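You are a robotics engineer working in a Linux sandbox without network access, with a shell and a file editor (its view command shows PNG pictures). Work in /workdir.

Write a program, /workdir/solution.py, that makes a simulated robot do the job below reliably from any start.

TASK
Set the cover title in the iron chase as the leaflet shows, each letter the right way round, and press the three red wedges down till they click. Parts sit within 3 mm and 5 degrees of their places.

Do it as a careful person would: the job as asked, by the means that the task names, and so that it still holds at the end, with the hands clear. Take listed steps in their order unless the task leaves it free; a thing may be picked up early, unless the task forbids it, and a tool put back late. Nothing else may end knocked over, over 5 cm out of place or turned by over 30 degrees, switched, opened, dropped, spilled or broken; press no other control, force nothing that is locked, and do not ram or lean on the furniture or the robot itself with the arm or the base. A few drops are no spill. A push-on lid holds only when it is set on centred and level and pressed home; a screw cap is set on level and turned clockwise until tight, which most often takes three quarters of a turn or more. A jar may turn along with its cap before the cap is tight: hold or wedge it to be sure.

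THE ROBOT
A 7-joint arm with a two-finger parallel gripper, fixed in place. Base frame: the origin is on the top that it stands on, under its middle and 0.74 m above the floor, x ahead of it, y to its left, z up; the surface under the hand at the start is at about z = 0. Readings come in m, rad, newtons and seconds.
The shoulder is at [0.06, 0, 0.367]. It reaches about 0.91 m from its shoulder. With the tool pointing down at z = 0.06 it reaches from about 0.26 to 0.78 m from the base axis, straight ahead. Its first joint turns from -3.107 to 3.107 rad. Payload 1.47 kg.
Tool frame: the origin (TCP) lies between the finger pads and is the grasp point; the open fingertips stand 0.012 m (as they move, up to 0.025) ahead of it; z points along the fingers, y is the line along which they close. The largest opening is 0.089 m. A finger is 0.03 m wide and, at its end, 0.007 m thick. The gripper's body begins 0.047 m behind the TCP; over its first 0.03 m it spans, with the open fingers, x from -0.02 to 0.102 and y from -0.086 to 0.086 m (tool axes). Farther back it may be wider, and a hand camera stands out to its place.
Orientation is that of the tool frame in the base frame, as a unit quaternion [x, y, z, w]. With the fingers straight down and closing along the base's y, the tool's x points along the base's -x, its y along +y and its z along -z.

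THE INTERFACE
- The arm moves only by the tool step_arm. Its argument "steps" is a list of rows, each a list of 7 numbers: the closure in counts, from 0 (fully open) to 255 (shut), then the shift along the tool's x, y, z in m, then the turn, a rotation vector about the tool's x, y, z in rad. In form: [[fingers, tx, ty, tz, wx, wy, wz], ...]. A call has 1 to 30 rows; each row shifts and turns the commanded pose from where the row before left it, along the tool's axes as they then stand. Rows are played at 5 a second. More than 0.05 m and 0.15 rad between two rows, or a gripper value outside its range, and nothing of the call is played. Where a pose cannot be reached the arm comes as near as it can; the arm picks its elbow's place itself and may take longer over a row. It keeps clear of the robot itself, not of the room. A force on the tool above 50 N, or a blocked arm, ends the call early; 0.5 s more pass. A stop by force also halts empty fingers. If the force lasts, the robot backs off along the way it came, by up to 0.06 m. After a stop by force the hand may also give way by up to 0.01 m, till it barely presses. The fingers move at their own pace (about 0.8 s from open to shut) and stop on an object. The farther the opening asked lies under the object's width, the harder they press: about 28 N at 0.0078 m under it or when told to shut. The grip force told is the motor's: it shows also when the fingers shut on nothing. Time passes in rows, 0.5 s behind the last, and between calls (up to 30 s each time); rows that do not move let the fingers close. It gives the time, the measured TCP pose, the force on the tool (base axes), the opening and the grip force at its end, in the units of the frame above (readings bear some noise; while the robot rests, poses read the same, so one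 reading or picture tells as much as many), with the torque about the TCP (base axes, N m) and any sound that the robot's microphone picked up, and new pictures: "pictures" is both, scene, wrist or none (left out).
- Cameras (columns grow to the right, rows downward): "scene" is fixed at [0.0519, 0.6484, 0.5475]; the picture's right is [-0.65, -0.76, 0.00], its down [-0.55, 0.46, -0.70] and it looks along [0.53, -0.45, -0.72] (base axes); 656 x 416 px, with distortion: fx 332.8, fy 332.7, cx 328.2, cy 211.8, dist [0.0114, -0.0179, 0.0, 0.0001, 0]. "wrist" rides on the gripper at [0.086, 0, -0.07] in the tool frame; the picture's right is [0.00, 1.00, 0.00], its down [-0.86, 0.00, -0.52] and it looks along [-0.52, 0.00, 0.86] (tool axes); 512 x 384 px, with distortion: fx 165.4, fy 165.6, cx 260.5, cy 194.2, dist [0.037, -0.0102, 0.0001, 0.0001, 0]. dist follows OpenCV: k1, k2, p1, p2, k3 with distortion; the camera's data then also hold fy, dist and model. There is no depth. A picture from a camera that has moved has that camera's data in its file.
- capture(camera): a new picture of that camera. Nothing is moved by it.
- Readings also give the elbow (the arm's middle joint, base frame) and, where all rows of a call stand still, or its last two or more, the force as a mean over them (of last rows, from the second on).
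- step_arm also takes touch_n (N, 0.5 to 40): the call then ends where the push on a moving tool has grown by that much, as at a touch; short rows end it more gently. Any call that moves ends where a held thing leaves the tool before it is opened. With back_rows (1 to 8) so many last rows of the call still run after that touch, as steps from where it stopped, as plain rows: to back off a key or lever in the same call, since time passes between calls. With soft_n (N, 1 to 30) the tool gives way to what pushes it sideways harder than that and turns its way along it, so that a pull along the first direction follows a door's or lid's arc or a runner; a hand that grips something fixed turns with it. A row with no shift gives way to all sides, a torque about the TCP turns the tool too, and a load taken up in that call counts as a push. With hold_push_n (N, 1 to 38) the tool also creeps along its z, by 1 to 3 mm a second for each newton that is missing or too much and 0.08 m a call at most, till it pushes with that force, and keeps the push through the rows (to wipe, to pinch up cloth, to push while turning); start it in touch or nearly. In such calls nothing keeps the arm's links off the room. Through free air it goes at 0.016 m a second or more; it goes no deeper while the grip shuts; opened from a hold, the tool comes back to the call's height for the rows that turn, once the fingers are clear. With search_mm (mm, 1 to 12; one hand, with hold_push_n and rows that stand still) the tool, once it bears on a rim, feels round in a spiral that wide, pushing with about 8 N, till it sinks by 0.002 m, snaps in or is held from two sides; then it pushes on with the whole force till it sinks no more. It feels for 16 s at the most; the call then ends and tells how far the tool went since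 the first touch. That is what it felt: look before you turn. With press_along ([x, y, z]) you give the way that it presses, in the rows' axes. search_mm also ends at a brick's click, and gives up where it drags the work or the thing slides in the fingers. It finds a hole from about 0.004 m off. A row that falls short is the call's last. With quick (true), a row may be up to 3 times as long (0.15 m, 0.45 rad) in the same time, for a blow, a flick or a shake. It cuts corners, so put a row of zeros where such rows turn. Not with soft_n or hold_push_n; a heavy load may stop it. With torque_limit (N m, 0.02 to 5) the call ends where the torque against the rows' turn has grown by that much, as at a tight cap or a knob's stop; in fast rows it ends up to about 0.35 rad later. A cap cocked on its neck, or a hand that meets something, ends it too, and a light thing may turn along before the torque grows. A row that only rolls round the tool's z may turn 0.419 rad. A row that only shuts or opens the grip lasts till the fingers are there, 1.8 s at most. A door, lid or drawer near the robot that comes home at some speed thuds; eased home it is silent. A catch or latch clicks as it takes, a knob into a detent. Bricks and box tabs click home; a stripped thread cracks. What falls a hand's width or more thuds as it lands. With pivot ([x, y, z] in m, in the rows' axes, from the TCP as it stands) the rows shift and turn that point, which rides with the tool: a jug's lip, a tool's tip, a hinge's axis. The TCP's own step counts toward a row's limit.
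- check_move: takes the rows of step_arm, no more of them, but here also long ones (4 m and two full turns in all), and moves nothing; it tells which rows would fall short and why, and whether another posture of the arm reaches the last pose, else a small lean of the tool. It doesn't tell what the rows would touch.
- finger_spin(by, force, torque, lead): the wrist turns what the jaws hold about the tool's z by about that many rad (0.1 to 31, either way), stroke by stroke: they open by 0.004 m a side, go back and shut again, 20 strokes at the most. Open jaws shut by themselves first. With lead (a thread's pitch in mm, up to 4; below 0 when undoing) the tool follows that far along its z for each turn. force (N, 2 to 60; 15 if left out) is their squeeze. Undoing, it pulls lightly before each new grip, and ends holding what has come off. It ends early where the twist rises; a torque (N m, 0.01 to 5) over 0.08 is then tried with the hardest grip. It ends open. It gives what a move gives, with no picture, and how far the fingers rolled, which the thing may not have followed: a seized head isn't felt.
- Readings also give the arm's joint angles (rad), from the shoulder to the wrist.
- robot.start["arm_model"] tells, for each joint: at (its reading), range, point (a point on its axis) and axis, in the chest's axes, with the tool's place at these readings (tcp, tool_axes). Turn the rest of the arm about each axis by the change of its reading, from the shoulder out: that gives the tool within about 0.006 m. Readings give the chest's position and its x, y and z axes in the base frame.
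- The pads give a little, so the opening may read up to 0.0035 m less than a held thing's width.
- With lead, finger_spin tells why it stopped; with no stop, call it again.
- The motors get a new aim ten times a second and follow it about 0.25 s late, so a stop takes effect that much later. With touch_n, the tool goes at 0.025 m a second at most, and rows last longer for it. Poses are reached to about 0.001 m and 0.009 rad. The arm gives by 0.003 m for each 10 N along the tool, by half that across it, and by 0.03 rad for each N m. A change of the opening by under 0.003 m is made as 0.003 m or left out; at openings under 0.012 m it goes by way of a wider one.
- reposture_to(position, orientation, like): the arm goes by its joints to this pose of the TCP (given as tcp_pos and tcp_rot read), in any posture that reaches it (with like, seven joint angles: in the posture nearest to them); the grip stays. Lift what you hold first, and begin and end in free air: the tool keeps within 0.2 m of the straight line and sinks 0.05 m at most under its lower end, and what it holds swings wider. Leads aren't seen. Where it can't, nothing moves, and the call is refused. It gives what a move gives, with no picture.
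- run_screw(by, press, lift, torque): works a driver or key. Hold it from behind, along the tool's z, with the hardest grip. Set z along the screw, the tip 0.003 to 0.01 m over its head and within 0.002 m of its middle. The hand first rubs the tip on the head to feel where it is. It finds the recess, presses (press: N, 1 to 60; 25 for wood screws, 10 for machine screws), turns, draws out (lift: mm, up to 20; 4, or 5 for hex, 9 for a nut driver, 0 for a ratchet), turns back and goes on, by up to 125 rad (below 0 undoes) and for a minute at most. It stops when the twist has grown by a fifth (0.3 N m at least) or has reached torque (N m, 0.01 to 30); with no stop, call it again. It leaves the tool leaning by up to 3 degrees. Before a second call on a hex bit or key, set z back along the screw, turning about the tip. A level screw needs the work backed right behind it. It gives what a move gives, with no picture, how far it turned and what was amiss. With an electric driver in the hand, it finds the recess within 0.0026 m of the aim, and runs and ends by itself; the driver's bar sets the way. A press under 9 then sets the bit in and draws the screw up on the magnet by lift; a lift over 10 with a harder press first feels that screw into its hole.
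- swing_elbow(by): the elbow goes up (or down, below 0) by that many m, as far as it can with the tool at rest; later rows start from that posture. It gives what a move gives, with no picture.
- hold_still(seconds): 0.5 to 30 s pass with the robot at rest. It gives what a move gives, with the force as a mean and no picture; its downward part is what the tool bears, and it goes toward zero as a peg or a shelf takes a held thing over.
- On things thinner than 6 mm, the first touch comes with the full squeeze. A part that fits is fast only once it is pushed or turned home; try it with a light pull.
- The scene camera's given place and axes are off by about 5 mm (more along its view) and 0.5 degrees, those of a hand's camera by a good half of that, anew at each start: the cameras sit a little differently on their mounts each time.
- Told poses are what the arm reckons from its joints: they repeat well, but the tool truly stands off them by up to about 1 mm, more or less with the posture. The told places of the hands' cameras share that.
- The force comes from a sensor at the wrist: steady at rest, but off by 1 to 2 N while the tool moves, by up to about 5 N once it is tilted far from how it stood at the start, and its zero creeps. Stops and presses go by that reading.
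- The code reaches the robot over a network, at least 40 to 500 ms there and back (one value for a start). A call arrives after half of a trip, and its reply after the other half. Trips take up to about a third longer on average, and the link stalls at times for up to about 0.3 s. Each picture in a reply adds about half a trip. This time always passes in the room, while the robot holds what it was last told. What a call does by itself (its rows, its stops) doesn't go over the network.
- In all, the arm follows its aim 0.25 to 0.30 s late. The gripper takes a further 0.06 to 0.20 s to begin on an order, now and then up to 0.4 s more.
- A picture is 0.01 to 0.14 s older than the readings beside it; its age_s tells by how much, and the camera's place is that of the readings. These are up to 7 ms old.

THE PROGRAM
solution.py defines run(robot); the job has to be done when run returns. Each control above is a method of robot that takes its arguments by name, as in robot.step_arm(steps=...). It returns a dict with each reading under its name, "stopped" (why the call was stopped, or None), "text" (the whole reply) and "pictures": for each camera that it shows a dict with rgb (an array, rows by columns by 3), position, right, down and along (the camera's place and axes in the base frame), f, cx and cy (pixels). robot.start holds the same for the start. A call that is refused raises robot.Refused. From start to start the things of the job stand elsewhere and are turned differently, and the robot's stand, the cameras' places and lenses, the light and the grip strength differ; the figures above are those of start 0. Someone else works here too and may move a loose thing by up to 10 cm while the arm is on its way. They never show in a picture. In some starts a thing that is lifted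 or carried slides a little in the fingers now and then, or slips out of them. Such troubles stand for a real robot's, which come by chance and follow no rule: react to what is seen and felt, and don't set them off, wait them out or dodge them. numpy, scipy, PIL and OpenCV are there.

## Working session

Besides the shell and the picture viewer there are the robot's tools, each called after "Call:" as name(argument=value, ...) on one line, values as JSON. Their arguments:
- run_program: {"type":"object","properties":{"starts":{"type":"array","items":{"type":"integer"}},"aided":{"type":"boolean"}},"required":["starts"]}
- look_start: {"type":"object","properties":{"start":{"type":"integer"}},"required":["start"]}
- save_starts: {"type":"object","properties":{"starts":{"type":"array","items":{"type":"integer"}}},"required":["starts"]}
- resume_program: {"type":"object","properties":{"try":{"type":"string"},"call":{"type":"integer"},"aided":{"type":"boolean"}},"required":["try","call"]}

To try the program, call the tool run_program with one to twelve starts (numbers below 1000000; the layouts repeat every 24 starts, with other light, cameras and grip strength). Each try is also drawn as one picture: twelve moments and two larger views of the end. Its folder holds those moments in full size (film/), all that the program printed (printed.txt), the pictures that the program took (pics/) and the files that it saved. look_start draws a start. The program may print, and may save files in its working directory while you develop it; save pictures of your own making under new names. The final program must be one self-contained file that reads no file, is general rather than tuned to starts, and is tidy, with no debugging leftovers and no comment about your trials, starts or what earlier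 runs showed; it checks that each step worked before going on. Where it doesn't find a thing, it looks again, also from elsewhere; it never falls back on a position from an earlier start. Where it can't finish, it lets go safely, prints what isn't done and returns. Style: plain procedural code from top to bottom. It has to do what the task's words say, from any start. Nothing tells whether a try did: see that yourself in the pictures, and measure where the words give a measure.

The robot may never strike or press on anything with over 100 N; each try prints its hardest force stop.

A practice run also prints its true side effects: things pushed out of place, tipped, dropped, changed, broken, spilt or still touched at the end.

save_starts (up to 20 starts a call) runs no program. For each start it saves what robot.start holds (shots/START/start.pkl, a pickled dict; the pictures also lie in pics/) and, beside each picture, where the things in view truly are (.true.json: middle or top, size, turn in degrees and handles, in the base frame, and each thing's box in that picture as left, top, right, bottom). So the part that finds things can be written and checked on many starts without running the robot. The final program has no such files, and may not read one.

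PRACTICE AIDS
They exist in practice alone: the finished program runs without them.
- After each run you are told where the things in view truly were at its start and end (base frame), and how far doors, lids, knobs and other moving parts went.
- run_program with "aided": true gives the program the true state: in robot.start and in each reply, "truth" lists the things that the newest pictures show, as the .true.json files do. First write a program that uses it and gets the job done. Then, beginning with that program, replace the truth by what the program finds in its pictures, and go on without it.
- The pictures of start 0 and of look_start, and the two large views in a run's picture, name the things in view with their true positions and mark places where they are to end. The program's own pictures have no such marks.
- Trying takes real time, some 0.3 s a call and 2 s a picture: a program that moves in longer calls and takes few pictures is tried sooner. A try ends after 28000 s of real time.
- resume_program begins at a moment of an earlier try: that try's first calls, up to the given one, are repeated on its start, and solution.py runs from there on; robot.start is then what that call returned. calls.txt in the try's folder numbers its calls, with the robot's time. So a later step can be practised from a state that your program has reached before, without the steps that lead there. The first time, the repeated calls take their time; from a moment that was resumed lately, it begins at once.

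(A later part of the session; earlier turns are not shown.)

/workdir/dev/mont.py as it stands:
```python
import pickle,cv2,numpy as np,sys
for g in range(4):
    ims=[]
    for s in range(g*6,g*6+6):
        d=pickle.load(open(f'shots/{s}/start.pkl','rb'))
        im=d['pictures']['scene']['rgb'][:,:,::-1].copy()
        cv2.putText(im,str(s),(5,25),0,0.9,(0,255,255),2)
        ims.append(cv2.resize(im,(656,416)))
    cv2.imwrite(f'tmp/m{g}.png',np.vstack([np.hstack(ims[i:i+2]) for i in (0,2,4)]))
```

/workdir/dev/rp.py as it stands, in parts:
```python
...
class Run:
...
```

```bash
cd /workdir && awk 'NR>=60' runs/058_start358/calls.txt | awk '{printf "%s:%s:%s ", $1,$2,substr($4,1,4)} NR%12==0 {print ""}' ; echo; cat dev/dbg.py; cat dev/build.py; cat dev/lg.sh; cat tmp/mont.py; ls runs/058_start358/pics | head -8; ls runs/058_start358/film
```

```text
60:132.2:repo 61:133.1:step 62:135.8:repo 63:136.7:step 64:139.8:repo 65:140.7:step 66:144.3:repo 67:145.2:step 68:147.7:hold 69:148.6:repo 70:149.5:step 71:152.0:hold 
72:153.0:repo 73:153.9:step 74:156.6:step 75:162.7:repo 76:169.4:step 77:171.0:step 78:176.7:step 79:179.8:step 80:181.1:repo 81:183.2:step 82:188.1:repo 83:189.0:step 
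84:192.7:repo 85:193.6:step 86:195.7:repo 87:196.6:step 88:199.0:hold 89:200.1:repo 90:200.9:step 91:203.3:hold 92:204.4:repo 93:205.3:step 94:208.1:step 95:210.0:repo 
96:211.1:repo 97:217.8:step 98:219.1:step 99:225.2:step 100:228.3:step 101:230.8:repo 102:232.9:step 103:237.2:repo 104:238.1:step 105:241.7:repo 106:242.6:step 107:246.0:repo 
108:246.9:step 109:249.3:hold 110:253.0:repo 111:253.9:step 112:256.6:repo 113:257.5:step 114:260.3:repo 115:261.2:step 116:263.0:repo 117:263.9:step 118:265.5:repo 119:266.4:step 
120:268.0:repo 121:268.9:step 122:270.4:repo 123:271.2:step 124:273.4:repo 125:275.1:step 126:276.9:repo 127:277.8:step 128:279.2:repo 129:280.1:step 130:282.2:repo 131:283.0:step 
132:284.6:repo 133:285.5:step 134:289.0:repo 135:289.9:step 136:291.4:repo 137:292.3:step 138:293.8:repo 139:294.6:step 140:295.8:repo 141:296.7:step 142:300.2:repo 143:301.2:step 
144:303.5:hold 145:304.6:repo 146:305.4:step 147:308.1:step 148:310.9:repo 149:317.6:step 150:318.8:step 151:324.9:step 152:327.8:step 153:330.3:repo 154:332.2:step 155:336.4:repo 
156:337.3:step 157:341.0:repo 158:341.9:step 159:345.2:repo 160:346.1:step 161:348.4:hold 162:349.6:repo 163:350.5:step 164:352.9:hold 165:354.1:repo 166:354.9:step 167:357.8:step 
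168:361.0:repo 169:367.7:step 170:368.9:step 171:375.0:step 172:377.9:step 173:380.4:repo 174:382.3:step 175:386.6:repo 176:387.5:step 177:391.1:repo 178:392.0:step 179:395.3:repo 
180:396.2:step 181:398.6:hold 182:399.8:repo 183:400.7:step 184:403.1:hold 185:406.9:repo 186:407.8:step 187:410.4:repo 188:411.3:step 189:414.0:repo 190:414.9:step 191:416.7:repo 
192:417.6:step 193:419.2:repo 194:420.1:step 195:421.6:repo 196:422.5:step 197:423.9:repo 198:424.8:step 199:426.4:repo 200:427.3:step 201:429.0:repo 202:429.9:step 203:431.4:repo 
204:432.3:step 205:434.5:repo 206:435.4:step 207:437.6:repo 208:439.3:step 209:443.0:repo 210:443.9:step 211:445.4:repo 212:446.3:step 213:447.5:repo 214:448.4:step 215:449.6:repo 
216:450.5:step 217:454.0:repo 218:454.9:step 219:457.6:step 220:460.4:repo 221:467.1:step 222:468.2:step 223:474.3:step 224:477.4:step 225:479.9:repo 226:482.0:step 227:486.3:repo 
228:487.3:step 229:490.9:repo 230:491.8:step 231:495.1:repo 232:496.1:step 233:498.5:hold 234:499.7:repo 235:500.6:step 236:503.0:hold 237:504.2:repo 238:505.1:step 239:507.9:step 
240:511.2:repo 241:518.4:step 242:524.5:step 243:527.5:step 244:530.0:repo 245:531.9:step 246:536.2:repo 247:537.1:step 248:540.8:repo 249:541.6:step 250:545.0:repo 251:545.9:step 
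252:548.2:hold 253:549.5:repo 254:550.4:step 255:552.8:hold 256:554.0:repo 257:554.9:step 258:557.8:step 259:561.0:repo 260:567.6:step 261:568.8:step 262:575.0:step 263:578.1:step 
264:580.5:repo 265:582.4:step 266:586.7:repo 267:587.6:step 268:591.3:repo 269:592.2:step 270:595.2:repo 271:596.1:step 272:598.8:repo 273:599.7:step 274:602.4:repo 275:603.3:step 
276:605.1:repo 277:606.0:step 278:607.4:repo 279:608.3:step 280:609.9:repo 281:610.8:step 282:612.2:repo 283:613.1:step 284:614.5:repo 285:615.4:step 286:617.9:repo 287:618.8:step 
288:620.2:repo 289:621.0:step 290:623.1:repo 291:624.8:step 292:626.2:repo 293:627.1:step 294:630.6:repo 295:631.5:step 296:633.0:repo 297:633.9:step 298:635.2:repo 299:636.1:step 
300:637.3:repo 301:638.2:step 302:640.4:repo 303:642.0:repo 304:642.9:step 305:644.0:repo 306:645.0:step 307:646.4:repo 308:647.2:step 309:648.4:repo 310:649.3:step 311:651.2:repo 

import pickle, time, traceback, copy
_LOG = open('log.txt', 'w', buffering=1); _J = [None]; _CALLS = []; _SNAP = {}; _T0 = time.time(); _DEPTH = [0]
np.set_printoptions(precision=1, suppress=True, linewidth=200, floatmode='fixed')
def _log(*a):
    j = _J[0]
    _LOG.write('%4d %6.1f %s%s\n' % (len(_CALLS), j.reply['time_s'] if j else 0, ' ' * _DEPTH[0], ' '.join(str(x) for x in a)))
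class _Robot:
    def __init__(s, r): s.r = r; s.start = r.start; s.Refused = r.Refused
    def __getattr__(s, n):
        f = getattr(s.r, n)
        def g(**k):
            try: out = f(**k)
            except s.Refused as e:
                _log('  ! REFUSED', n, str(e)[:260].replace('\n', ' '), 'from', np.round(_J[0].reply['joint angles'], 2).tolist(), 'like', np.round(k.get('like', []), 2).tolist(), np.round(k.get('position', []), 3).tolist()); raise
            slim = {**out, 'pictures': {c: {a: b for a, b in p.items() if a != 'rgb'} for c, p in out.get('pictures', {}).items()}}
            _CALLS.append((n, k, slim))
            if out.get('stopped') or out.get('heard') or 'out of reach' in out['text']:
                extra = [l for l in out['text'].split('\n') if 'out of reach' in l]
                _log('  !', n, (out.get('stopped') or '')[:90], out.get('heard') or '', np.array(out['contact_force']), *extra)
            if n not in ("step_arm", "reposture_to", "capture"): _log('  .', n, np.round(out['joint angles'], 2).tolist())
            return out
        return g
def _desc(x):
    if isinstance(x, Record) and hasattr(x, 'kind'):
        return '<%s>' % x.kind if not hasattr(x, 'frame') else '[%s %s%s m%.2f r%.2f]' % (x.kind, x.frame[:3, 3] * 1e3, ' up%s' % x.frame[2, :3] if x.frame[2, 2] < 0.99 else '', getattr(x, 'match', 0), getattr(x, 'read', 0))
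    return ''
def _wrap(name, after=None, before=None, quiet=False):
    f = globals()[name]
    def g(*a, **k):
        if not quiet: _log(name, *[d for d in map(_desc, a) if d])
        b = before(*a, **k) if before else None
        _DEPTH[0] += 1
        try: out = f(*a, **k)
        except Trouble as e:
            if not getattr(e, 'seen', 0): e.seen = 1; _log('TROUBLE in', name, ':', e); _TR.append(str(e))
            raise
        except Exception as e:
            if not getattr(e, 'seen', 0): e.seen = 1; _log('TROUBLE BUG in', name, traceback.format_exc()); _TR.append(str(e))
            raise
        finally: _DEPTH[0] -= 1
        if after: after(out, b, *a, **k)
        return out
    globals()[name] = g
_TR = []
def _snap(job, *a):
    _SNAP[len(_CALLS)] = pickle.dumps(Record(**{k: v for k, v in vars(job).items() if k not in ('robot', 'reply')}).__dict__)
def _rel(a, b):
    d = inverse(a) @ b; return '%s %s' % (d[:3, 3] * 1e3, np.degrees(turn_vector(d[:3, :3])))
def _ang(j, t, s): return np.degrees(np.linalg.norm(miss_of(j, t, s)[1]))
def _state(job):
    return ' '.join('%s%s' % (s.kind[:2], np.r_[miss_of(job, t, s)[0][:2] * 1e3, _ang(job, t, s)]) for s in job.slots for t in [part_in(job, s)] if t)
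def _slotlog(out, b, job, slot):
    t = part_in(job, slot)
    _log('  -> miss', *((miss_of(job, t, slot)[0] * 1e3, '%.1f deg' % _ang(job, t, slot)) if t else ('NONE',)), 'things', len(job.things))
for _n in ('survey_again', 'look_round', 'identify', 'stage', 'set_in', 'put_down', 'press', 'recover', 'free_hand', 'inspect', 'check_form', 'push'): _wrap(_n)
for _n in ('pick', 'travel', 'check_hold'): _wrap(_n, quiet=True)
_wrap('forget')
_wrap('set_down_here')
_wrap('read_form', quiet=True, after=lambda o, b, j, v: _log('form', ' '.join('%s%s' % (s.kind[:2], (np.r_[miss_of(j, part_in(j, s), s)[0][:2] * 1e3, _ang(j, part_in(j, s), s)] if part_in(j, s) else 'OUT') if g else 'UNSEEN') for s, g in o if not g or not part_in(j, s) or np.linalg.norm(miss_of(j, part_in(j, s), s)[0]) > 0.0015 or len(v) > 2), '(%d)' % len(o)))
_wrap('advance', before=_snap)
_wrap('press', before=_snap, quiet=True)
_wrap('survey', after=lambda o, b, job: _log('mount', _rel(np.eye(4), job.mount), 'missing', unaccounted(job, STOCK), len(job.things)))
_wrap('scan', quiet=True, before=lambda job, *a, **k: (len(job.things), unaccounted(job, STOCK)), after=lambda o, b, job, *a, **k: _log('scan for', b[1] if b[0] else '', 'found', *[_desc(t) for t in job.things[b[0]:] if b[0]]))
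_wrap('refresh', quiet=True, before=lambda j, v, t: t.frame, after=lambda o, b, j, v, t: _log('refresh', _rel(b, t.frame)))
_wrap('measure_hold', quiet=True, before=lambda j, v: j.held.frame, after=lambda o, b, j, v: _log('in hand', (j.held.frame[:3, 3] - b[:3, 3]) @ j.tool[:3, :3] * 1e3, np.degrees(turn_vector(j.held.frame[:3, :3] @ b[:3, :3].T) @ j.tool[:3, :3])))
_wrap('follow_chase', quiet=True, before=lambda j, v: j.chase, after=lambda o, b, j, v: _log('chase', _rel(b, j.chase), 'match %.2f' % chase_match(j, v, j.chase)[1]))
_wrap('take', quiet=True, after=lambda o, b, j, t, g: _log('took: opening %.1f width %.1f q %s' % (j.reply['opening'] * 1e3, g.width * 1e3, np.array(j.reply['joint angles']))))
_wrap('lower', quiet=True, after=lambda o, b, j, g: _log('lowered: off', (j.tool[:3, 3] - g[:3, 3]) @ j.chase[:3, :3] * 1e3, np.degrees(turn_vector(j.tool[:3, :3] @ g[:3, :3].T)), 'q', np.array(j.reply['joint angles'])))
_wrap('slide', before=lambda j, t, w, a=0: _log('  by', w @ j.chase[:3, :3] * 1e3, '%.0f deg' % np.degrees(a)))
_wrap('scan_chase', quiet=True, before=lambda job, *a: (len(job.things), time.process_time(), unaccounted(job, STOCK)), after=lambda o, b, job, *a: b[2] and _log('scan_chase for', b[2], '%.0fs found' % (time.process_time() - b[1]), *[_desc(t) for t in job.things[b[0]:]]))
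_wrap('bring_home', quiet=True, after=lambda o, b, j, t, s, w: _log('  pushed to', miss_of(j, t, s)[0] * 1e3, 'force', np.array(_CALLS[-2][2]['contact_force']) @ j.chase[:3, :3]))
_wrap('look_at_slot', quiet=True, after=_slotlog)
_begin, _run, _survey = begin, run, survey
def begin(robot):
    job = _J[0] = _begin(robot)
    return job
RESUME = None
def survey(job):
    if RESUME is None: return _survey(job)
    state = pickle.loads(pickle.load(open('/workdir/runs/%s/dbg.pkl' % RESUME[0], 'rb'))['snap'][RESUME[1]])
    state.pop('model'); vars(job).update(state)
    for s in job.slots: s.tries = 0
    for s, n in zip(job.slots, job.slots[1:] + [Record(begun=False)]): s.hemmed = n.begun and s.kind not in WEDGES
    for s in job.slots: s.pushes = tuple(LEFTWARDS if p[0] else UPWARDS for p in s.pushes)
def run(robot):
    try: _run(_Robot(robot))
    except Exception: _log(traceback.format_exc()); print(traceback.format_exc()[-700:])
    finally:
        job = _J[0]
        if job.chase is not None: _log('END', _state(job), [s.clicked for s in job.slots[-3:]])
        print('cpu %.0f mem %d' % (time.process_time(), __import__('resource').getrusage(0).ru_maxrss / 1e3), 'real %.0f s, sim %.0f s, troubles %d' % (time.time() - _T0, job.reply['time_s'], len(_TR)))
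        pickle.dump({'calls': _CALLS, 'snap': _SNAP}, open('dbg.pkl', 'wb'))
import glob,sys
def source(): return ''.join(open(f).read() for f in sorted(glob.glob('/workdir/src/*.py')))
if __name__=='__main__':
    s=source()
    for extra in sys.argv[1:]: s+='\n\n'+open(f'/workdir/dev/{extra}.py').read()
    compile(s,'solution.py','exec');open('/workdir/solution.py','w').write(s);print(len(s.splitlines()),'lines')
#!/bin/bash
# dev/lg.sh RUN [from] [to] : compact log
sed 's/step_arm stopped in row \([0-9]*\): the force on the tool changed by as much as was asked; the commanded po/touch r\1/; s/  */ /g' /workdir/runs/$1*/log.txt | grep -v '\. reposture_to' | awk -v a=${2:-0} -v b=${3:-99999} '$1>=a && $1<=b' | cut -c1-190
import sys, glob, cv2, numpy as np
run, a, b = sys.argv[1], int(sys.argv[2]), int(sys.argv[3])
fs = [f for f in sorted(glob.glob(f'runs/{run}/pics/*_wrist.png')) if a <= int(f.split('/')[-1].split('_')[0]) <= b]
ims = []
for f in fs:
    im = cv2.resize(cv2.imread(f), (400, 300)); cv2.putText(im, f.split('/')[-1][:3], (5, 20), 0, 0.7, (0, 255, 255), 2); ims.append(im)
while len(ims) % 4: ims.append(np.zeros_like(ims[0]))
cv2.imwrite('tmp/a.png', np.vstack([np.hstack(ims[i:i + 4]) for i in range(0, len(ims), 4)]))
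print(len(fs))
000_scene.json
000_scene.png
000_wrist.json
000_wrist.png
003_wrist.json
003_wrist.png
005_wrist.json
005_wrist.png
00_0s.png
01_24s.png
02_46s.png
03_95s.png
04_129s.png
05_163s.png
06_225s.png
07_282s.png
08_355s.png
09_439s.png
10_546s.png
11_651s.png
```

```bash
cd /workdir && cat src/40_look.py
```

```text
# ---------------------------------------------------------------- keeping track of the bench

def photograph(job, target, height, ahead, heading=None, firm=0.02):
    travel(job, viewpoint(job, target, height, ahead, heading, firm), WIDE, picture=True)
    return job.reply


def photographs(job, stations):
    """Pictures from those of the stations that the hand can get to."""
    replies = []
    for station in stations:
        try:
            replies.append(photograph(job, *station))
        except Trouble:
            rise(job)
    return replies


def look(job, stations):
    return [view_of(job, reply) for reply in photographs(job, stations)]


def others_than(job, thing):
    return [other for other in job.things if other is not thing]


def forget(job, thing):
    job.things = others_than(job, thing)


def in_chase(job, thing):
    return thing is not job.held and within(job.chase, CHASE, thing.frame[:3, 3])


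def move_chase(job, frame):
    """Note where the chase is; what lies in it goes along."""
    for thing in job.things:
        if in_chase(job, thing):
            thing.frame = frame @ inverse(job.chase) @ thing.frame
    job.chase = frame


def chase_match(job, views, frame):
    """Fit the chase from that pose; give the pose and how well the pictures bear it out."""
    boxes = [(frame @ inverse(job.chase) @ thing.frame if in_chase(job, thing) else thing.frame, size_of(thing.kind))
             for thing in job.things if thing is job.held or distance(thing.frame, frame) < 0.2] + fixtures(job)
    form = form_of("chase", 0.003)
    frame = fit(views, form, frame, level_prior(CHASE_LEVEL), boxes + chase_walls(Record(chase=frame))[:4])
    return frame, support(views, form, frame, boxes + chase_walls(Record(chase=frame))[:4])[0]


def follow_chase(job, views):
    """Bring the chase's place up to date, even if it has been shifted."""
    frame, match = chase_match(job, views, job.chase)
    for reach, step, swerve, count in ((0.02, 0.002, 0.15, 11), (0.12, 0.003, 0.8, 41)):
        if match < CHASE_MATCH:
            frames = np.array([job.chase @ flat(0, 0, 0, yaw) for yaw in np.linspace(-swerve, swerve, count)])
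            guess = search(views[:2], form_of("chase", 0.012), frames, reach, step)[0][1]
            frame, match = max((frame, match), chase_match(job, views, guess), key=lambda result: result[1])
    if match < CHASE_MATCH:
        raise Trouble("the chase is not to be seen")
    move_chase(job, frame)


def shows(job, view, thing):
    """Whether the picture has the part from near by and from well above."""
    eye, middle = eye_of(view)[:3, 3], thing.frame[:3, 3]
    points = carry(thing.frame, lattice(-size_of(thing.kind) / 2, size_of(thing.kind) / 2, 0.015))
    share = (sample(view.free, pixels(view, points)) * ~hidden(points, eye, fixtures(job))).mean()
    near = np.linalg.norm(eye - middle) < min(0.26, (eye - middle)[2] / 0.6)
    return near and share > (0.7 if thing.kind in BARS else 0.95)


def seek_again(job, views, thing, reach):
    """The part as the pictures show it near its last pose, or None."""
    spot, level = thing.frame[:3, 3], turn(tilt_of(thing.kind, thing.frame)) @ thing.frame[:3, :3]
    others = others_than(job, thing)
    found = [appraise(job, views, thing.kind, thing.frame, others)]
    if not (found[0].real and found[0].match > 0.55 and (found[0].read > 0.75 or thing.examined)):
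        found[0].merit *= 1.15
        found += candidates(job, views, [(thing.kind, level)], spot, np.arange(-0.2, 0.21, 0.05), reach, others)
    return max((one for one in found if one.real), key=lambda one: one.merit, default=None)


def review(job, views, middle, size, thorough=False, left_out=None):
    """Check the loose parts against new pictures, and look in that patch for those that are missing."""
    for thing in [thing for thing in others_than(job, left_out) if not is_placed(job, thing)]:
        near = views_on(job, [view for view in views if shows(job, view, thing)], thing.frame[:3, 3], 4)
        if near:
            again = appraise(job, near, thing.kind, thing.frame, others_than(job, thing))
            if not (again.real and again.match > 0.55):
                again = seek_again(job, near, thing, 0.008) or again
            if again.match < 0.38 or again.off_colour > 0.15 or thing.read > LEGIBLE and again.odds < 0.6:
                forget(job, thing)
            elif again.real and lies_flat(job, thing.kind, thing.frame):
                thing.frame = again.frame
    if unaccounted(job, STOCK):
        scan(job, views, middle, size, thorough)


def outline_in_chase(job, thing):
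    return carry(inverse(job.chase) @ thing.frame, hull_of(thing.kind))


def kept_inside(job, thing):
    """The pose of a part that stands in the chase, moved out of any wall that its measured pose reaches into."""
    corners = outline_in_chase(job, thing)
    excess = np.maximum(corners.max(0) - BED / 2, 0) + np.minimum(corners.min(0) + BED / 2, 0)
    return shifted(thing.frame, -job.chase[:3, :2] @ excess[:2])


def read_form(job, views):
    """Measure the chase and the parts that have been set in it; tell for each slot in view whether its part showed."""
    follow_chase(job, views)
    shown = []
    for slot in job.slots:
        thing = part_in(job, slot)
        if thing is None and not (slot.begun and unaccounted(job, [slot.kind])):
            continue
        expected = thing or Record(kind=slot.kind, frame=job.chase @ slot.place, examined=False)
        near = views_on(job, [view for view in views if shows(job, view, expected)], expected.frame[:3, 3], 3)
        if near:
            expected.frame = settled(job, slot.kind, expected.frame)
            found = seek_again(job, near, expected, 0.004 if slot.kind not in LETTERS else 0.014)
            good = found is not None and (found.read > 0.5 or slot.kind not in LETTERS)
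            if good and thing is None:
                job.things.append(found)
            if good:
                (thing or found).frame = kept_inside(job, found)
            shown.append((slot, good))
    return shown


def is_unread(job, thing):
    return thing.kind in LETTERS and thing.read < 0.5 and not is_placed(job, thing)


def unread_letters(job):
    """The letters of which a block has not been read yet."""
    read = [thing.kind for thing in job.things if not is_unread(job, thing)]
    return [kind for kind in LETTERS if read.count(kind) < STOCK.count(kind)]


def identify(job, thing):
    """See from all sides how a wedge lies, or a block that could not be read; look at such a block's face, too."""
    spot, yaws = thing.frame[:3, 3], np.arange(0, 2 * np.pi, np.pi / 12)
    views = look(job, [(spot, 0.14, -0.02, bearing(spot) + swerve, 0.2) for swerve in (-2.3, -0.8, 0.8, 2.3)])
    forget(job, thing)
    kinds = unaccounted(job, WEDGES) if thing.kind in WEDGES else unread_letters(job)
    options = upright(kinds if thing.kind in WEDGES else LETTERS) + lying(kinds)
    poses = fallen_poses if in_chase(job, thing) or thing.frame[2, 3] > 0.025 else resting_poses
    found = recognise(job, views, options, spot, yaws, 0.012, poses)
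    if found and found.kind in LETTERS and abs(found.frame[2, 2]) < 0.5:
        views = look(job, [(spot, 0.13, -0.06, yaw_of(found.frame[:3, 2]), 0.3)]) + views
        found = recognise(job, views, options, spot, yaws, 0.012, poses) or found
    if found and (found.kind in WEDGES or found.read > 0.5 or found.frame[2, 2] < 0.5):
        found.examined = True
        job.things.append(found)


def identify_all(job):
    """Examine what is in doubt; then once more any block that was guessed to be a letter that lies elsewhere."""
    for thing in list(job.things):
        if thing.kind not in BARS and thing.read < LEGIBLE and not thing.examined and not is_placed(job, thing):
            identify(job, thing)
    for thing in list(job.things):
        if is_unread(job, thing) and thing.kind not in unread_letters(job):
            identify(job, thing)


def sweep(job):
    """Pictures of the whole mat, from close enough to read the letters."""
    spots = [carry(job.mat, (along, across * (-1) ** i, 0.025))
             for i, along in enumerate((-0.42, -0.25, -0.08, 0.08, 0.25, 0.42)) for across in (0.09, -0.09)]
    spots = min(spots, spots[::-1], key=lambda order: np.linalg.norm(order[0] - job.aim[:3, 3]))
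    return photographs(job, [(spot, 0.22, 0.05, bearing(spot)) for spot in spots])


def calibrate(job, replies):
    """Find how the camera sits on the hand: seen from all sides, the chase has to show in one place."""
    spot = job.chase[:3, 3]
    replies = replies + photographs(job, [(spot, 0.17, 0.05, bearing(spot) + swerve, 0.2) for swerve in (-2.1, 0, 2.1)])
    views = [view_of(job, reply) for reply in replies
             if np.linalg.norm(reply["pictures"]["wrist"]["position"][:2] - spot[:2]) < 0.22]
    job.chase = fit(views, form_of("chase", 0.004), job.chase, level_prior(CHASE_LEVEL), fixtures(job),
                    spreads=(4, 3, 2, 2, 1.2, 1.2, 0.7, 0.7, 0.5, 0.5), mount=job.mount)
    return replies, all(chase_match(job, [view], job.chase)[1] > CHASE_MATCH for view in views[-3:])


def survey(job):
    """Find the mat, the leaflet, the chase and the parts."""
    scene = view_of(job, job.robot.start, "scene")
    job.mat = find_mat([scene])
    find_leaflet(job, [scene])
    for _ in range(3):
        job.chase, job.mount = None, np.eye(4)
        replies = sweep(job)
        views = [view_of(job, reply) for reply in replies]
        refit_mat(job, views)
        job.tint = tint_of(job, views)
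        job.chase = find_chase(job, views)
        views.clear()
        replies, sure = calibrate(job, replies)
        if sure:
            views = [view_of(job, reply) for reply in replies]
            refit_mat(job, views)
            find_leaflet(job, views)
            scan(job, views, job.mat[:3, 3], MAT[:2] + 0.24)
            identify_all(job)
            return
    raise Trouble("the chase was not found")


def write_off(job, views, shown):
    """Forget the parts that no longer show in their slots, unless a stray part hides them; look for them near by."""
    identify_all(job)
    unseen = [slot for slot, good in shown if not good and stray_part(job) is None]
    for slot in unseen:
        forget(job, part_in(job, slot))
    for slot in unseen:
        scan_chase(job, views, (job.chase @ slot.place)[:3, 3], 0.025)


def look_round(job, spot):
    """Look at the surroundings of a spot from three sides."""
    spot = np.r_[spot[:2], 0.02]
    aslant = [(spot, 0.17, 0.02, bearing(spot) + swerve, 0.1) for swerve in (1.2, -1.2)]
    views = look(job, [(spot, 0.19, 0.07)] + aslant)
    shown = read_form(job, views) if views and distance(pose(spot), job.chase) < 0.15 else []
    review(job, views, spot, (0.4, 0.4), thorough=True)
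    scan_chase(job, views, spot, 0.075)
    write_off(job, views, shown)


def look_at_form(job):
    """Pictures of the chase's four quarters."""
    return look(job, [(carry(job.chase, (x, y, 0.01)), 0.17, 0.07) for x, y in product((-0.04, 0.04), (0.025, -0.025))])


def survey_again(job):
    views = [view_of(job, reply) for reply in sweep(job)]
    try:
        follow_chase(job, views_on(job, views, job.chase[:3, 3], 4))
    except Trouble:
        move_chase(job, find_chase(job, views))
    views += look_at_form(job)
    shown = read_form(job, views[-4:])
    review(job, views, job.mat[:3, 3], MAT[:2] + 0.4, thorough=True)
    scan_chase(job, views, job.chase[:3, 3], 0.125)
    write_off(job, views, shown)
```

```bash
cd /workdir && python tmp/mont.py 058_start358 62 108
```

```text
14
```

View /workdir/tmp/a.png

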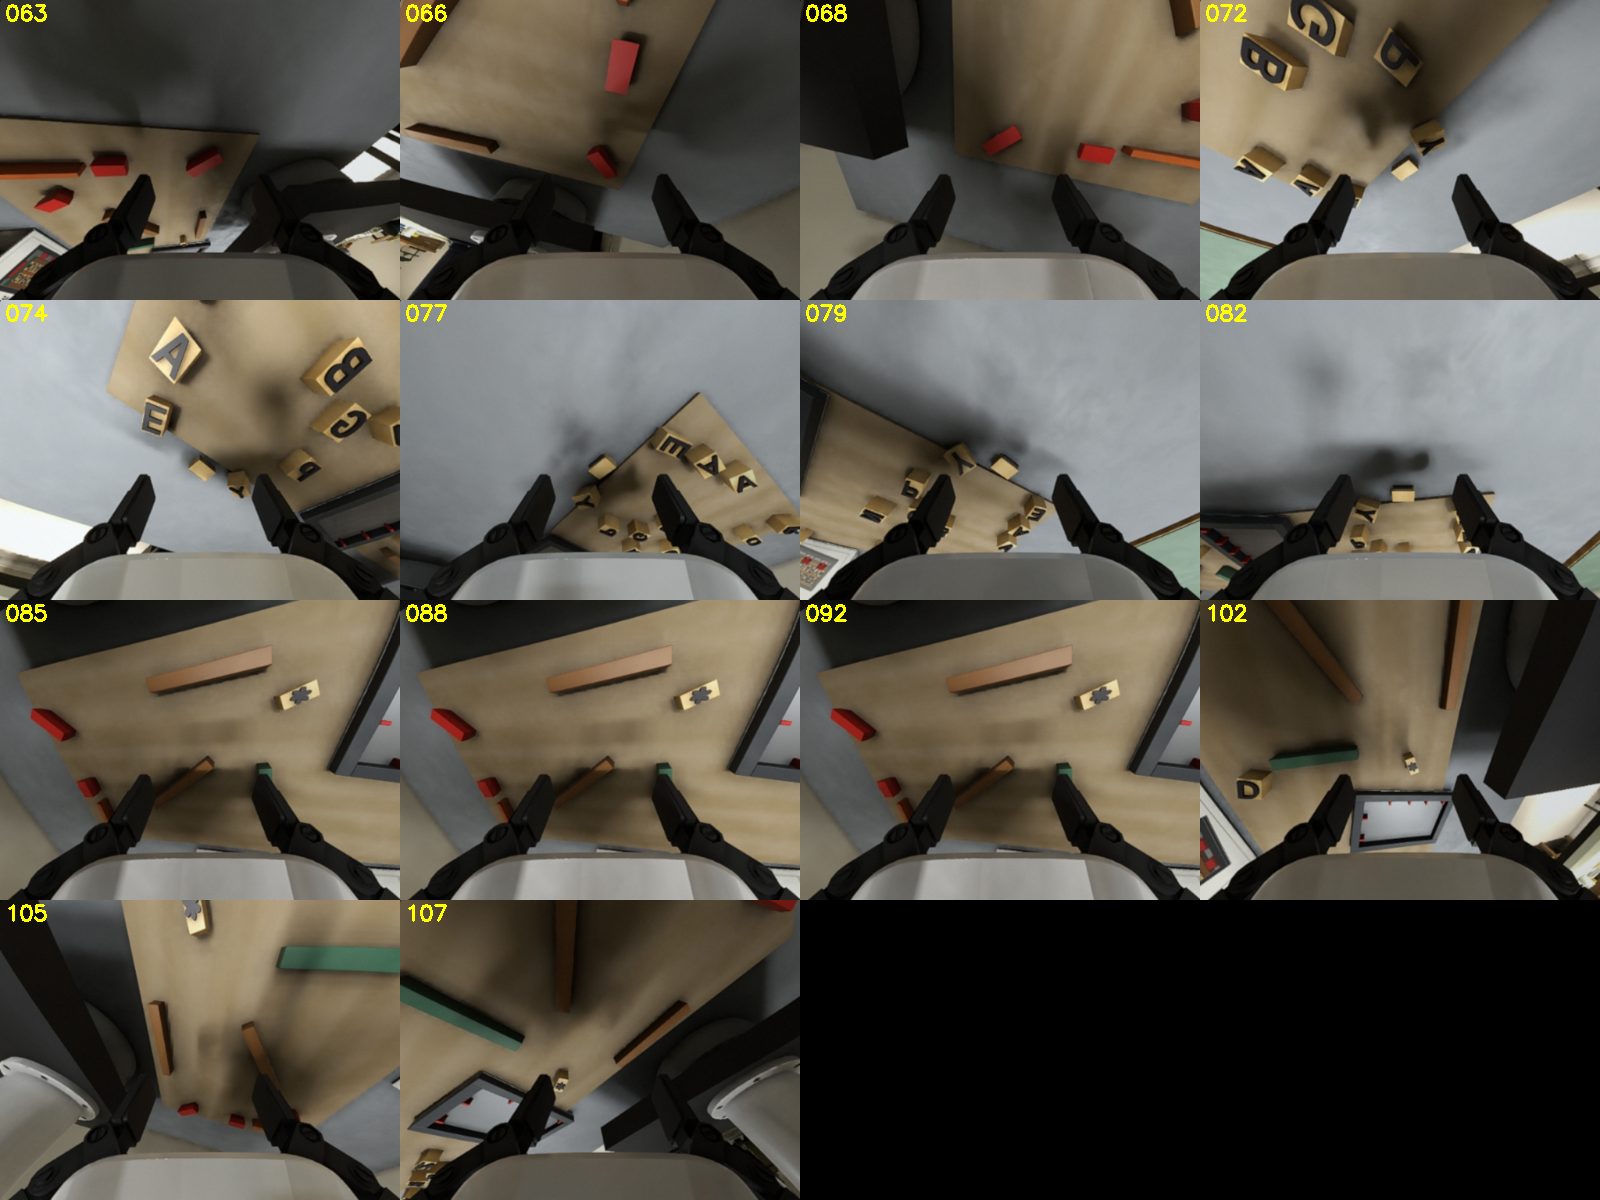

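```bash
cd /workdir && cat > dev/short.py <<'EOF'
_adv = advance
def advance(job, slot):
    if slot.tries > 7: raise SystemExit
    return _adv(job, slot)
_run2 = run
def run(robot):
    try: _run2(robot)
    except SystemExit: pass
EOF
python dev/build.py dbg short; cat dev/rp.py; cat tmp/p4.py; cat tmp/p5.py
```

```text
2282 lines
import sys;sys.path.insert(0,'/workdir/dev')
from env import *
class Run:
    def __init__(s,n):
        s.dir=glob.glob(f'/workdir/runs/{n}*')[0];d=pickle.load(open(s.dir+'/dbg.pkl','rb'));s.calls,s.snap=d['calls'],d['snap']
    def reply(s,n):
        r=dict(s.calls[n-1][2]);r['pictures']={c:{**p,'rgb':cv2.imread(s.file(n))[:,:,::-1].copy()} for c,p in r['pictures'].items()};return r
    def file(s,n): return sorted(glob.glob(s.dir+'/pics/*_wrist.png'),key=lambda f:int(f.split('/')[-1].split('_')[0]))[::-1][s.pics()[::-1].index(n)]
    def job(s,n):
        k=max(k for k in s.snap if k<=n);j=Record(**pickle.loads(s.snap[k]));j.reply=s.reply(k);j.robot=None
        for a,b in zip(j.slots,j.slots[1:]+[Record(begun=False)]): a.hemmed=b.begun and a.kind not in WEDGES;a.pushes=tuple(LEFTWARDS if p[0] else UPWARDS for p in a.pushes)
        return j
    def view(s,job,n): return view_of(job,s.reply(n))
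    def pics(s): return [i+1 for i,c in enumerate(s.calls) if c[2]['pictures']]
    def show(s,job,n,scale=2,crop=None):
        v=s.view(job,n);return draw(v,[(form_of('chase',0.004),job.chase)]+[(form_of(t.kind,0.002),t.frame) for t in job.things],scale,crop)
"""whole chains: mode real = parts as they lie; mode drop = random poses"""
import sys;sys.path.insert(0,'dev')
from env import *
from multiprocessing import Pool
S=pickle.load(open('tmp/scan_old.pkl','rb'))
import signal
LIM=40
def _h(*a): raise TimeoutError
signal.signal(signal.SIGALRM,_h)
def chain(job,thing,slot,rng):
    res=''
    for k in range(6):
        if setting_grip(job,thing,slot): return res+'.'
        g=staging_grip(job,thing,slot)
        if not g: return res+'X'
        f=g.put.tool@inverse(g.put.hold);thing.frame=pose(f[:3,3]+rng.normal(0,1,3)*(.001,.001,0),turn((0,0,rng.normal(0,.02)))@f[:3,:3])
        res+=str(turns_left(thing.kind,up_of(thing.kind,f[:3,:3])))
    return res+'LOOP'
def one(a):
    s,mode=a
    D=load(s);job=begin(Record(start=D['start']));job.mat,job.leaflet,job.tint,job.chase,job.things=S[s]
    out=[];t0=time.time();rng=np.random.default_rng(s);n=0
    for i,slot in enumerate(job.slots):
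        thing=loose_part(job,slot);f0=thing.frame
        if thing is None: continue
        if mode=='drop' and rng.random()<0.5:
            for _ in range(200):
                axes=turn((0,0,rng.uniform(0,7)))@([np.eye(3)]+ways_to_lie(thing.kind)[:1 if thing.kind in BARS else None])[rng.integers(2 if thing.kind in BARS else 1+len(ways_to_lie(thing.kind)))]
                u=rng.uniform(0,.8);p=f0[:3,3]*(1-u)+job.chase[:3,3]*u+rng.normal(0,.02,3)
                thing.frame=pose((*p[:2],ground(job,p)+height_of(thing.kind,axes)+1e-4),axes)
                pts=carry(thing.frame,lattice(-size_of(thing.kind)/2,size_of(thing.kind)/2,.004))
                if room_round(pts,np.zeros(len(pts)),obstacles(job,thing)+fixtures(job))>-0.003 and room_round(pts,np.zeros(len(pts)),obstacles(job,thing)[1:])>0 and not within(job.chase,CHASE,p): break
            else: thing.frame=f0
            f0=thing.frame;n+=1
        elif mode=='drop': thing.frame=job.chase@slot.place;continue
        tt=time.time();signal.alarm(LIM)
        try: res=chain(job,thing,slot,rng)
        except TimeoutError: res='TIME'
        signal.alarm(0)
        if res[-1]!='.' or len(res)>4: out.append(f'\n   {slot.kind}: {res} at {np.round(f0[:3,3]*1e3)} up {np.round(f0[2,:3],1)} {time.time()-tt:.0f}s')
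        if res[-1]!='.': pickle.dump((s,i,f0,[(t.kind,t.frame) for t in job.things if t is not thing]),open(f'tmp/fail_{mode}_{s}_{i}.pkl','wb'))
        thing.frame=job.chase@slot.place
    return f'layout {s-24} n {n} {time.time()-t0:.0f}s '+''.join(out)
if __name__=='__main__':
    with Pool(2) as p:
        for m in p.imap(one,[(s,sys.argv[1]) for s in [int(a) for a in sys.argv[2:]] or range(24,48)]): print(m,flush=True)
"""parts near the plate, shaken: which grip, or slide?"""
import sys;sys.path.insert(0,'dev')
from env import *
from multiprocessing import Pool
from collections import Counter
S=pickle.load(open('tmp/scan_old.pkl','rb'))
def one(s):
    D=load(s);job=begin(Record(start=D['start']));job.mat,job.leaflet,job.tint,job.chase,job.things=S[s]
    rng=np.random.default_rng(s);out=[]
    for slot in job.slots:
        thing=loose_part(job,slot);f0=thing.frame
        pts=carry(f0,hull_of(thing.kind))
        if gap_to_box(pts*(1,1,0)+(0,0,.083),pose(STAND[0][0]),STAND[0][1]).min()<0.075:
            c=Counter();t0=time.time()
            for k in range(8):
                thing.frame=turned_about(shifted(f0,rng.normal(0,.0025,3)*(1,1,0)),f0[:3,3],rng.normal(0,.03))
                if setting_grip(job,thing,slot): c['direct']+=1;continue
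                g=staging_grip(job,thing,slot)
                if g: c['roll' if abs(g.hold[:3,1]).max()<0.99 else 'stage']+=1;continue
                try:
                    w=way_into_the_open(job,thing);thing.frame=settled(job,thing.kind,shifted(thing.frame,w))
                    g=setting_grip(job,thing,slot) or staging_grip(job,thing,slot)
                    c['slide%d%s'%(np.linalg.norm(w)*1e3+.5,'' if g else 'X')]+=1
                except Trouble: c['STUCK']+=1
            out.append(f'\n  {thing.kind} {np.round(f0[:3,3]*1e3)} {dict(c)} {time.time()-t0:.0f}s')
        thing.frame=job.chase@slot.place
    return f'layout {s-24}'+''.join(out) if out else ''
if __name__=='__main__':
    with Pool(2) as p:
        for m in p.imap(one,range(24,48)):
            if m: print(m,flush=True)
```

Call:
run_program(starts=[358])

```text
start 358: the program ran to its end; ended at 1580 s after 683 calls; force stops 1, the hardest at 51 N; side effects: none; picture: runs/059_start358/film.png
truly, at the start (base frame, m): iron chase middle [0.239, 0.342, 0.014], turned -11.0 degrees; letter n block middle [0.297, 0.5, 0.018], turned -11.0 degrees; letter e block middle [0.168, 0.69, 0.018], turned 105.0 degrees; letter d block middle [0.436, 0.215, 0.018], turned -18.0 degrees; letter r block middle [0.438, 0.713, 0.018], turned 130.0 degrees; letter a block middle [0.219, 0.699, 0.018], turned -99.0 degrees; letter g block middle [0.267, 0.549, 0.018], turned -81.0 degrees; flower block middle [0.464, 0.398, 0.018], turned -109.0 degrees; letter y block middle [0.149, 0.561, 0.016], turned -28.0 degrees; letter r block middle [0.431, 0.524, 0.018], turned 174.0 degrees; letter a block middle [0.271, 0.711, 0.018], turned 78.0 degrees; letter i block middle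 [0.135, 0.613, 0.006], turned 167.0 degrees; letter d block middle [0.355, 0.545, 0.018], turned -24.0 degrees; flower block middle [0.232, 0.205, 0.018], turned -161.0 degrees; long bar middle [0.34, 0.06, 0.015], turned -54.0 degrees; long bar middle [0.198, 0.116, 0.015], turned 93.0 degrees
truly, at the end (base frame, m): iron chase middle [0.24, 0.343, 0.014], turned -10.0 degrees; letter n block middle [0.174, 0.384, 0.021], turned -10.0 degrees; letter e block middle [0.194, 0.38, 0.021], turned -10.0 degrees; letter d block middle [0.259, 0.33, 0.021], turned -10.0 degrees; letter r block middle [0.204, 0.34, 0.021], turned -10.0 degrees; letter a block middle [0.257, 0.369, 0.021], turned -10.0 degrees; letter g block middle [0.28, 0.365, 0.021], turned -10.0 degrees; flower block middle [0.277, 0.326, 0.021], turned 170.0 degrees; letter y block middle [0.182, 0.344, 0.021], turned -10.0 degrees; letter r block middle [0.235, 0.373, 0.021], turned -10.0 degrees; letter a block middle [0.226, 0.336, 0.021], turned -10.0 degrees; letter i block middle [0.243, 0.333, 0.021], turned -10.0 degrees; letter d block middle [0.214, 0.377, 0.021], turned -10.0 degrees; flower block middle [0.164, 0.347, 0.021], turned 170.0 degrees; long bar middle [0.217, 0.315, 0.018], turned -10.0 degrees; long bar middle [0.231, 0.396, 0.018], turned -10.0 degrees
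Looking again: there is no way to grip the long bar.
Looking again: there is no way to grip the long bar.
Looking again: the held thing left the tool; the commanded pose is now the measured one.
The title is set and the wedges have clicked.
cpu 65 mem 338 real 1699 s, sim 1580 s, troubles 3
```

```bash
cd /workdir && bash dev/lg.sh 059_start358 50 135 | cut -c1-170; grep -n "50 N\|above\|TROUBLE" runs/059_start358/log.txt | cut -c1-200
```

```text
 54 119.4 forget [long wedge [ 231.8 -117.6 15.9] m0.80 r0.00]
 54 119.4 identify [Y [149.1 560.9 16.7] up[0.3 0.1 1.0] m0.62 r0.65]
 63 138.3 forget [Y [149.1 560.9 16.7] up[0.3 0.1 1.0] m0.62 r0.65]
 63 138.3 identify [I [138.7 613.1 6.0] up[-1.0 0.0 -0.0] m0.65 r0.44]
 71 157.1 forget [I [138.7 613.1 6.0] up[-1.0 0.0 -0.0] m0.65 r0.44]
 73 160.8 mount [ 0.2 1.3 -1.1] [-0.3 0.1 0.1] missing [] 23
 73 160.8 advance <long bar>
 73 160.8 inspect [long bar [198.8 116.3 14.8] m0.76 r0.00]
 75 165.1 refresh [ 0.1 -0.3 0.0] [-0.0 0.0 -0.1]
 75 165.1 stage [long bar [198.5 116.2 14.9] m0.76 r0.00] <long bar>
 75 165.1 TROUBLE in pick : there is no way to grip the long bar
 75 165.1 recover
 75 165.1 free_hand
 76 165.1 . hold_still [0.5, 0.08, -0.02, 2.76, -0.1, 0.55, -2.42]
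 76 167.4 advance <long bar>
 76 167.4 inspect [long bar [198.5 116.2 14.9] m0.76 r0.00]
 78 169.3 refresh [-0.0 0.0 0.0] [ 0.0 -0.0 -0.0]
 78 169.3 stage [long bar [198.5 116.2 14.9] m0.76 r0.00] <long bar>
 78 169.3 TROUBLE in pick : there is no way to grip the long bar
 78 169.3 recover
 78 169.3 free_hand
 79 169.3 . hold_still [0.5, 0.08, -0.02, 2.76, -0.1, 0.55, -2.42]
 79 171.7 advance <long bar>
 79 171.7 inspect [long bar [198.5 116.2 14.9] m0.76 r0.00]
 81 173.5 refresh [-0.0 0.0 0.0] [ 0.0 0.0 -0.0]
 81 173.5 slide [long bar [198.5 116.3 14.9] m0.76 r0.00]
 81 173.5 by [ 58.7 -12.5 0.0] 0 deg
 85 188.7 ! touch r3s [-0.7 -0.3 -0.2]
 86 190.0 ! step_arm stopped in row 13: the force on the tool passed its limit at 51 N (the readings are from a [-0.5 -0.3 0.2]
 87 196.2 look_round
 93 210.1 advance <long bar>
 93 210.1 inspect [long bar [205.1 112.5 15.2] m0.76 r0.00]
 95 213.6 refresh [ 0.1 -0.5 -0.2] [-0.0 -0.0 0.6]
 95 213.6 stage [long bar [204.6 112.4 15.0] m0.76 r0.00] <long bar>
 98 221.5 refresh [ 0.0 -0.6 -0.1] [-0.0 0.0 -0.4]
 100 223.7 refresh [-0.0 -0.4 -0.0] [-0.0 0.0 -0.3]
 104 237.0 took: opening 14.7 width 15.0 q [ 0.3 -0.2 0.6 3.1 0.4 0.3 -1.1]
 104 237.0 put_down
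 106 240.3 in hand [-0.5 0.3 0.3] [ 0.3 -0.6 -0.1]
 108 248.0 lowered: off [ 0.0 0.5 -0.6] [-0.2 0.2 -0.1] q [ 0.7 0.6 -0.0 2.2 0.0 0.4 -0.4]
 111 253.9 advance <long bar>
 111 253.9 inspect [long bar [410.5 305.5 15.0] m0.76 r0.00]
 113 257.0 refresh [-0.1 -0.4 -0.0] [-0.0 0.0 -0.2]
 113 257.0 set_in [long bar [410.1 305.8 15.0] m0.76 r0.00] <long bar>
 116 261.1 refresh [-0.1 -0.1 0.0] [-0.0 -0.0 0.0]
 119 271.3 took: opening 14.7 width 15.0 q [ 0.7 0.4 -0.0 2.3 0.0 0.5 -0.4]
 121 275.1 in hand [-0.4 -0.1 0.3] [-0.2 -0.2 -0.1]
 121 275.1 chase [0.6 0.2 0.0] [-0.0 -0.0 0.1] match 0.71
 122 275.1 ! touch r28 [-0.1 0.1 1.0]
 122 281.8 lowered: off [-0.0 0.8 -0.3] [-0.1 0.2 0.0] q [ 1.2 0.5 -0.0 2.4 0.0 0.2 1.3]
 123 281.8 ! touch r10 [1.2 0.0 0.1]
 126 289.3 push [long bar [228.9 378.4 18.0] m0.76 r0.00]
 130 298.0 ! touch r17 [ 0.0 -1.4 0.2]
 131 305.4 pushed to [ 0.0 -0.5 0.0] force [ 0.3 -1.4 0.2]
 133 308.0 chase [-0.6 -0.0 -0.0] [ 0.0 0.0 -0.1] match 0.78
 133 308.0 form (1)
 133 308.0 -> miss [ 1.0 -0.0 0.0] 0.0 deg things 23
 133 308.0 advance <N>
 133 308.0 inspect [N [297.6 500.0 17.9] m0.65 r0.79]
 135 310.5 refresh [-0.1 0.1 -0.5] [0.0 0.0 0.2]
 135 310.5 set_in [N [297.7 499.9 17.4] m0.65 r0.89] <N>
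18:  75  165.1    TROUBLE in pick : there is no way to grip the long bar
26:  78  169.3    TROUBLE in pick : there is no way to grip the long bar
339: 507 1187.5    TROUBLE in travel : the held thing left the tool; the commanded pose is now the measured one
```

```bash
cd /workdir && export OMP_NUM_THREADS=1 OPENBLAS_NUM_THREADS=1 && python dev/build.py >/dev/null && cat > tmp/q1.py <<'EOF'
import sys;sys.path.insert(0,'dev')
from rp import *
R=Run('059_start358')
for n in range(82,89):
    name,k,o=R.calls[n-1]
    print(n,name,{a:(b if a!='steps' else len(b)) for a,b in k.items() if a not in('like',)})
    print('   ',o['text'][:900].replace('\n',' | '))
    if n==86: print(np.round(np.array(k['steps'])[:,1:]*1e3,1)[[0,5,6,7,8,-1]])
EOF
python tmp/q1.py
```

```text
82 step_arm {'steps': 2, 'pictures': 'none'}
    time_s: 175.9 | tcp_pos: [0.2975, 0.1168, 0.092] | tcp_rot: [0.069, 0.99, -0.088, -0.089] | contact_force: [-0.4, -0.3, -0.2] | mean force: [-0.47, -0.28, -0.14] | wrist_torque: [0.03, -0.04, -0.01] | opening: 0.0 | grip_force: 17.9 | joint angles: [0.504, 0.084, -0.021, 2.761, -0.105, 0.545, -2.421] | elbow: [0.128, 0.036, 0.655] | joints allow a turn about the tool's z of: [5.585, -0.524] | chest position: [-0.0001, 0.0002, 0.367] | chest axes: [[1.0, 0.0, 0.0], [0.0, 1.0, 0.0], [0.0, 0.0, 1.0]]
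83 reposture_to {'position': [0.19817005974372864, 0.10595368573981218, 0.09121834692631714], 'orientation': [0.7154771584580284, -0.6824666147787951, -0.016501428841289207, 0.148524268331451]}
    time_s: 182.0 | tcp_pos: [0.1984, 0.1062, 0.0918] | tcp_rot: [0.716, -0.682, -0.015, 0.148] | contact_force: [-0.5, 0.0, 0.2] | wrist_torque: [0.0, -0.06, 0.0] | opening: 0.0 | grip_force: 18.1 | joint angles: [0.641, -0.119, 0.024, 3.021, -0.021, 0.536, 2.206] | elbow: [0.073, 0.011, 0.664] | chest position: [-0.0001, 0.0002, 0.367] | chest axes: [[1.0, 0.0, 0.0], [0.0, 1.0, 0.0], [0.0, 0.0, 1.0]]
84 step_arm {'steps': 30, 'pictures': 'none', 'touch_n': 3}
    time_s: 188.7 | tcp_pos: [0.1996, 0.1055, 0.0517] | tcp_rot: [0.716, -0.682, -0.014, 0.148] | contact_force: [-0.7, 0.0, -0.1] | wrist_torque: [-0.01, -0.09, 0.01] | opening: 0.0 | grip_force: 18.1 | joint angles: [0.63, 0.131, 0.014, 2.99, -0.066, 0.319, 2.232] | elbow: [0.1321, 0.054, 0.6511] | joints allow a turn about the tool's z of: [1.571, -6.109] | chest position: [-0.0001, 0.0002, 0.367] | chest axes: [[1.0, 0.0, 0.0], [0.0, 1.0, 0.0], [0.0, 0.0, 1.0]]
85 step_arm {'steps': 6, 'pictures': 'none', 'touch_n': 3}
    time_s: 190.0 | tcp_pos: [0.1998, 0.1055, 0.051] | tcp_rot: [0.716, -0.682, -0.014, 0.148] | contact_force: [-0.7, -0.3, -0.2] | wrist_torque: [0.03, -0.08, -0.01] | opening: 0.0 | grip_force: 18.5 | joint angles: [0.632, 0.134, 0.014, 2.99, -0.068, 0.314, 2.234] | elbow: [0.1329, 0.0541, 0.6501] | joints allow a turn about the tool's z of: [0.873, -6.109] | chest position: [-0.0001, 0.0002, 0.367] | chest axes: [[1.0, 0.0, 0.0], [0.0, 1.0, 0.0], [0.0, 0.0, 1.0]] | stopped in row 3: the force on the tool changed by as much as was asked; the commanded pose now lies on the row's line, as far along as the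 tool got
86 step_arm {'steps': 27, 'pictures': 'none', 'touch_n': 15, 'hold_push_n': 4, 'press_along': [-0.18184582149857983, -0.23105972716726006, 0.9557946953634436]}
    time_s: 193.2 | tcp_pos: [0.2134, 0.0998, 0.0507] | tcp_rot: [0.716, -0.682, -0.015, 0.147] | contact_force: [-0.5, -0.3, 0.2] | wrist_torque: [0.05, -0.07, -0.02] | opening: 0.0 | grip_force: 17.9 | joint angles: [0.611, 0.147, -0.024, 2.965, -0.101, 0.326, 2.208] | elbow: [0.138, 0.0529, 0.6491] | joints allow a turn about the tool's z of: [1.571, -5.934] | chest position: [-0.0001, 0.0002, 0.367] | chest axes: [[1.0, 0.0, 0.0], [0.0, 1.0, 0.0], [0.0, 0.0, 1.0]] | stops so far: 1, the hardest at 51 N | stopped in row 13: the force on the tool passed its limit at 51 N (the readings are from after the stop); the commanded pose is now the measured one
[[ 0.   0.   0.   0.   0.   0. ]
 [ 0.   0.   0.   0.   0.   0. ]
 [ 1.3 -2.7 -0.4  0.   0.   0. ]
 [ 1.3 -2.7 -0.4  0.   0.   0. ]
 [ 1.3 -2.7 -0.4  0.   0.   0. ]
 [ 0.   0.   0.   0.   0.   0. ]]
87 step_arm {'steps': 11, 'pictures': 'none'}
    time_s: 196.2 | tcp_pos: [0.2126, 0.0997, 0.0911] | tcp_rot: [0.716, -0.682, -0.014, 0.148] | contact_force: [-0.5, -0.3, 0.0] | wrist_torque: [0.04, -0.05, -0.01] | opening: 0.0 | grip_force: 17.9 | joint angles: [0.611, -0.094, -0.01, 2.995, -0.065, 0.538, 2.182] | elbow: [0.081, 0.0141, 0.664] | joints allow a turn about the tool's z of: [0.873, -5.236] | chest position: [-0.0001, 0.0002, 0.367] | chest axes: [[1.0, 0.0, 0.0], [0.0, 1.0, 0.0], [0.0, 0.0, 1.0]] | stops so far: 1, the hardest at 51 N
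88 reposture_to {'position': [0.2283795986808774, 0.19490769761129884, 0.11050911878569175], 'orientation': [0.7184402396513587, -0.6843243623494787, -0.022406031331315936, 0.12264484866743365]}
    time_s: 197.6 | tcp_pos: [0.228, 0.1953, 0.1105] | tcp_rot: [0.719, -0.684, -0.02, 0.123] | contact_force: [-0.5, -0.3, 0.1] | wrist_torque: [0.04, -0.07, -0.01] | opening: 0.0 | grip_force: 18.5 | joint angles: [0.726, -0.012, 0.11, 2.789, 0.082, 0.611, 2.283] | elbow: [0.0931, 0.037, 0.6609] | chest position: [-0.0001, 0.0002, 0.367] | chest axes: [[1.0, 0.0, 0.0], [0.0, 1.0, 0.0], [0.0, 0.0, 1.0]] | stops so far: 1, the hardest at 51 N
```

```bash
cd /workdir; cat dev/exp7.py; ls dev; python tmp/mont.py 058_start358 120 260
```

```text
RESUME=('039_start200', 461)
_survey7 = survey
def survey(job):
    _survey7(job)
    sb = [s for s in job.slots if s.kind == 'side bar'][0]
    job.things.append(Record(kind='side bar', frame=job.chase @ shifted(sb.place, (0.005, 0.002, 0)), read=0, examined=False))
    job.doubt = (job.chase @ sb.place)[:3, 3]
    recover(job)
build.py
collect.py
data.py
dbg.py
drop.py
ed.py
env.py
exp1.py
exp2.py
exp3.py
exp4.py
exp5.py
exp6.py
exp7.py
exp_lib.py
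explore_lib.py
geo.py
kin.py
leaf.py
leaf2.py
lg.sh
mat.py
mont.py
rp.py
short.py
show.py
stop150.py
sum.sh
50
```

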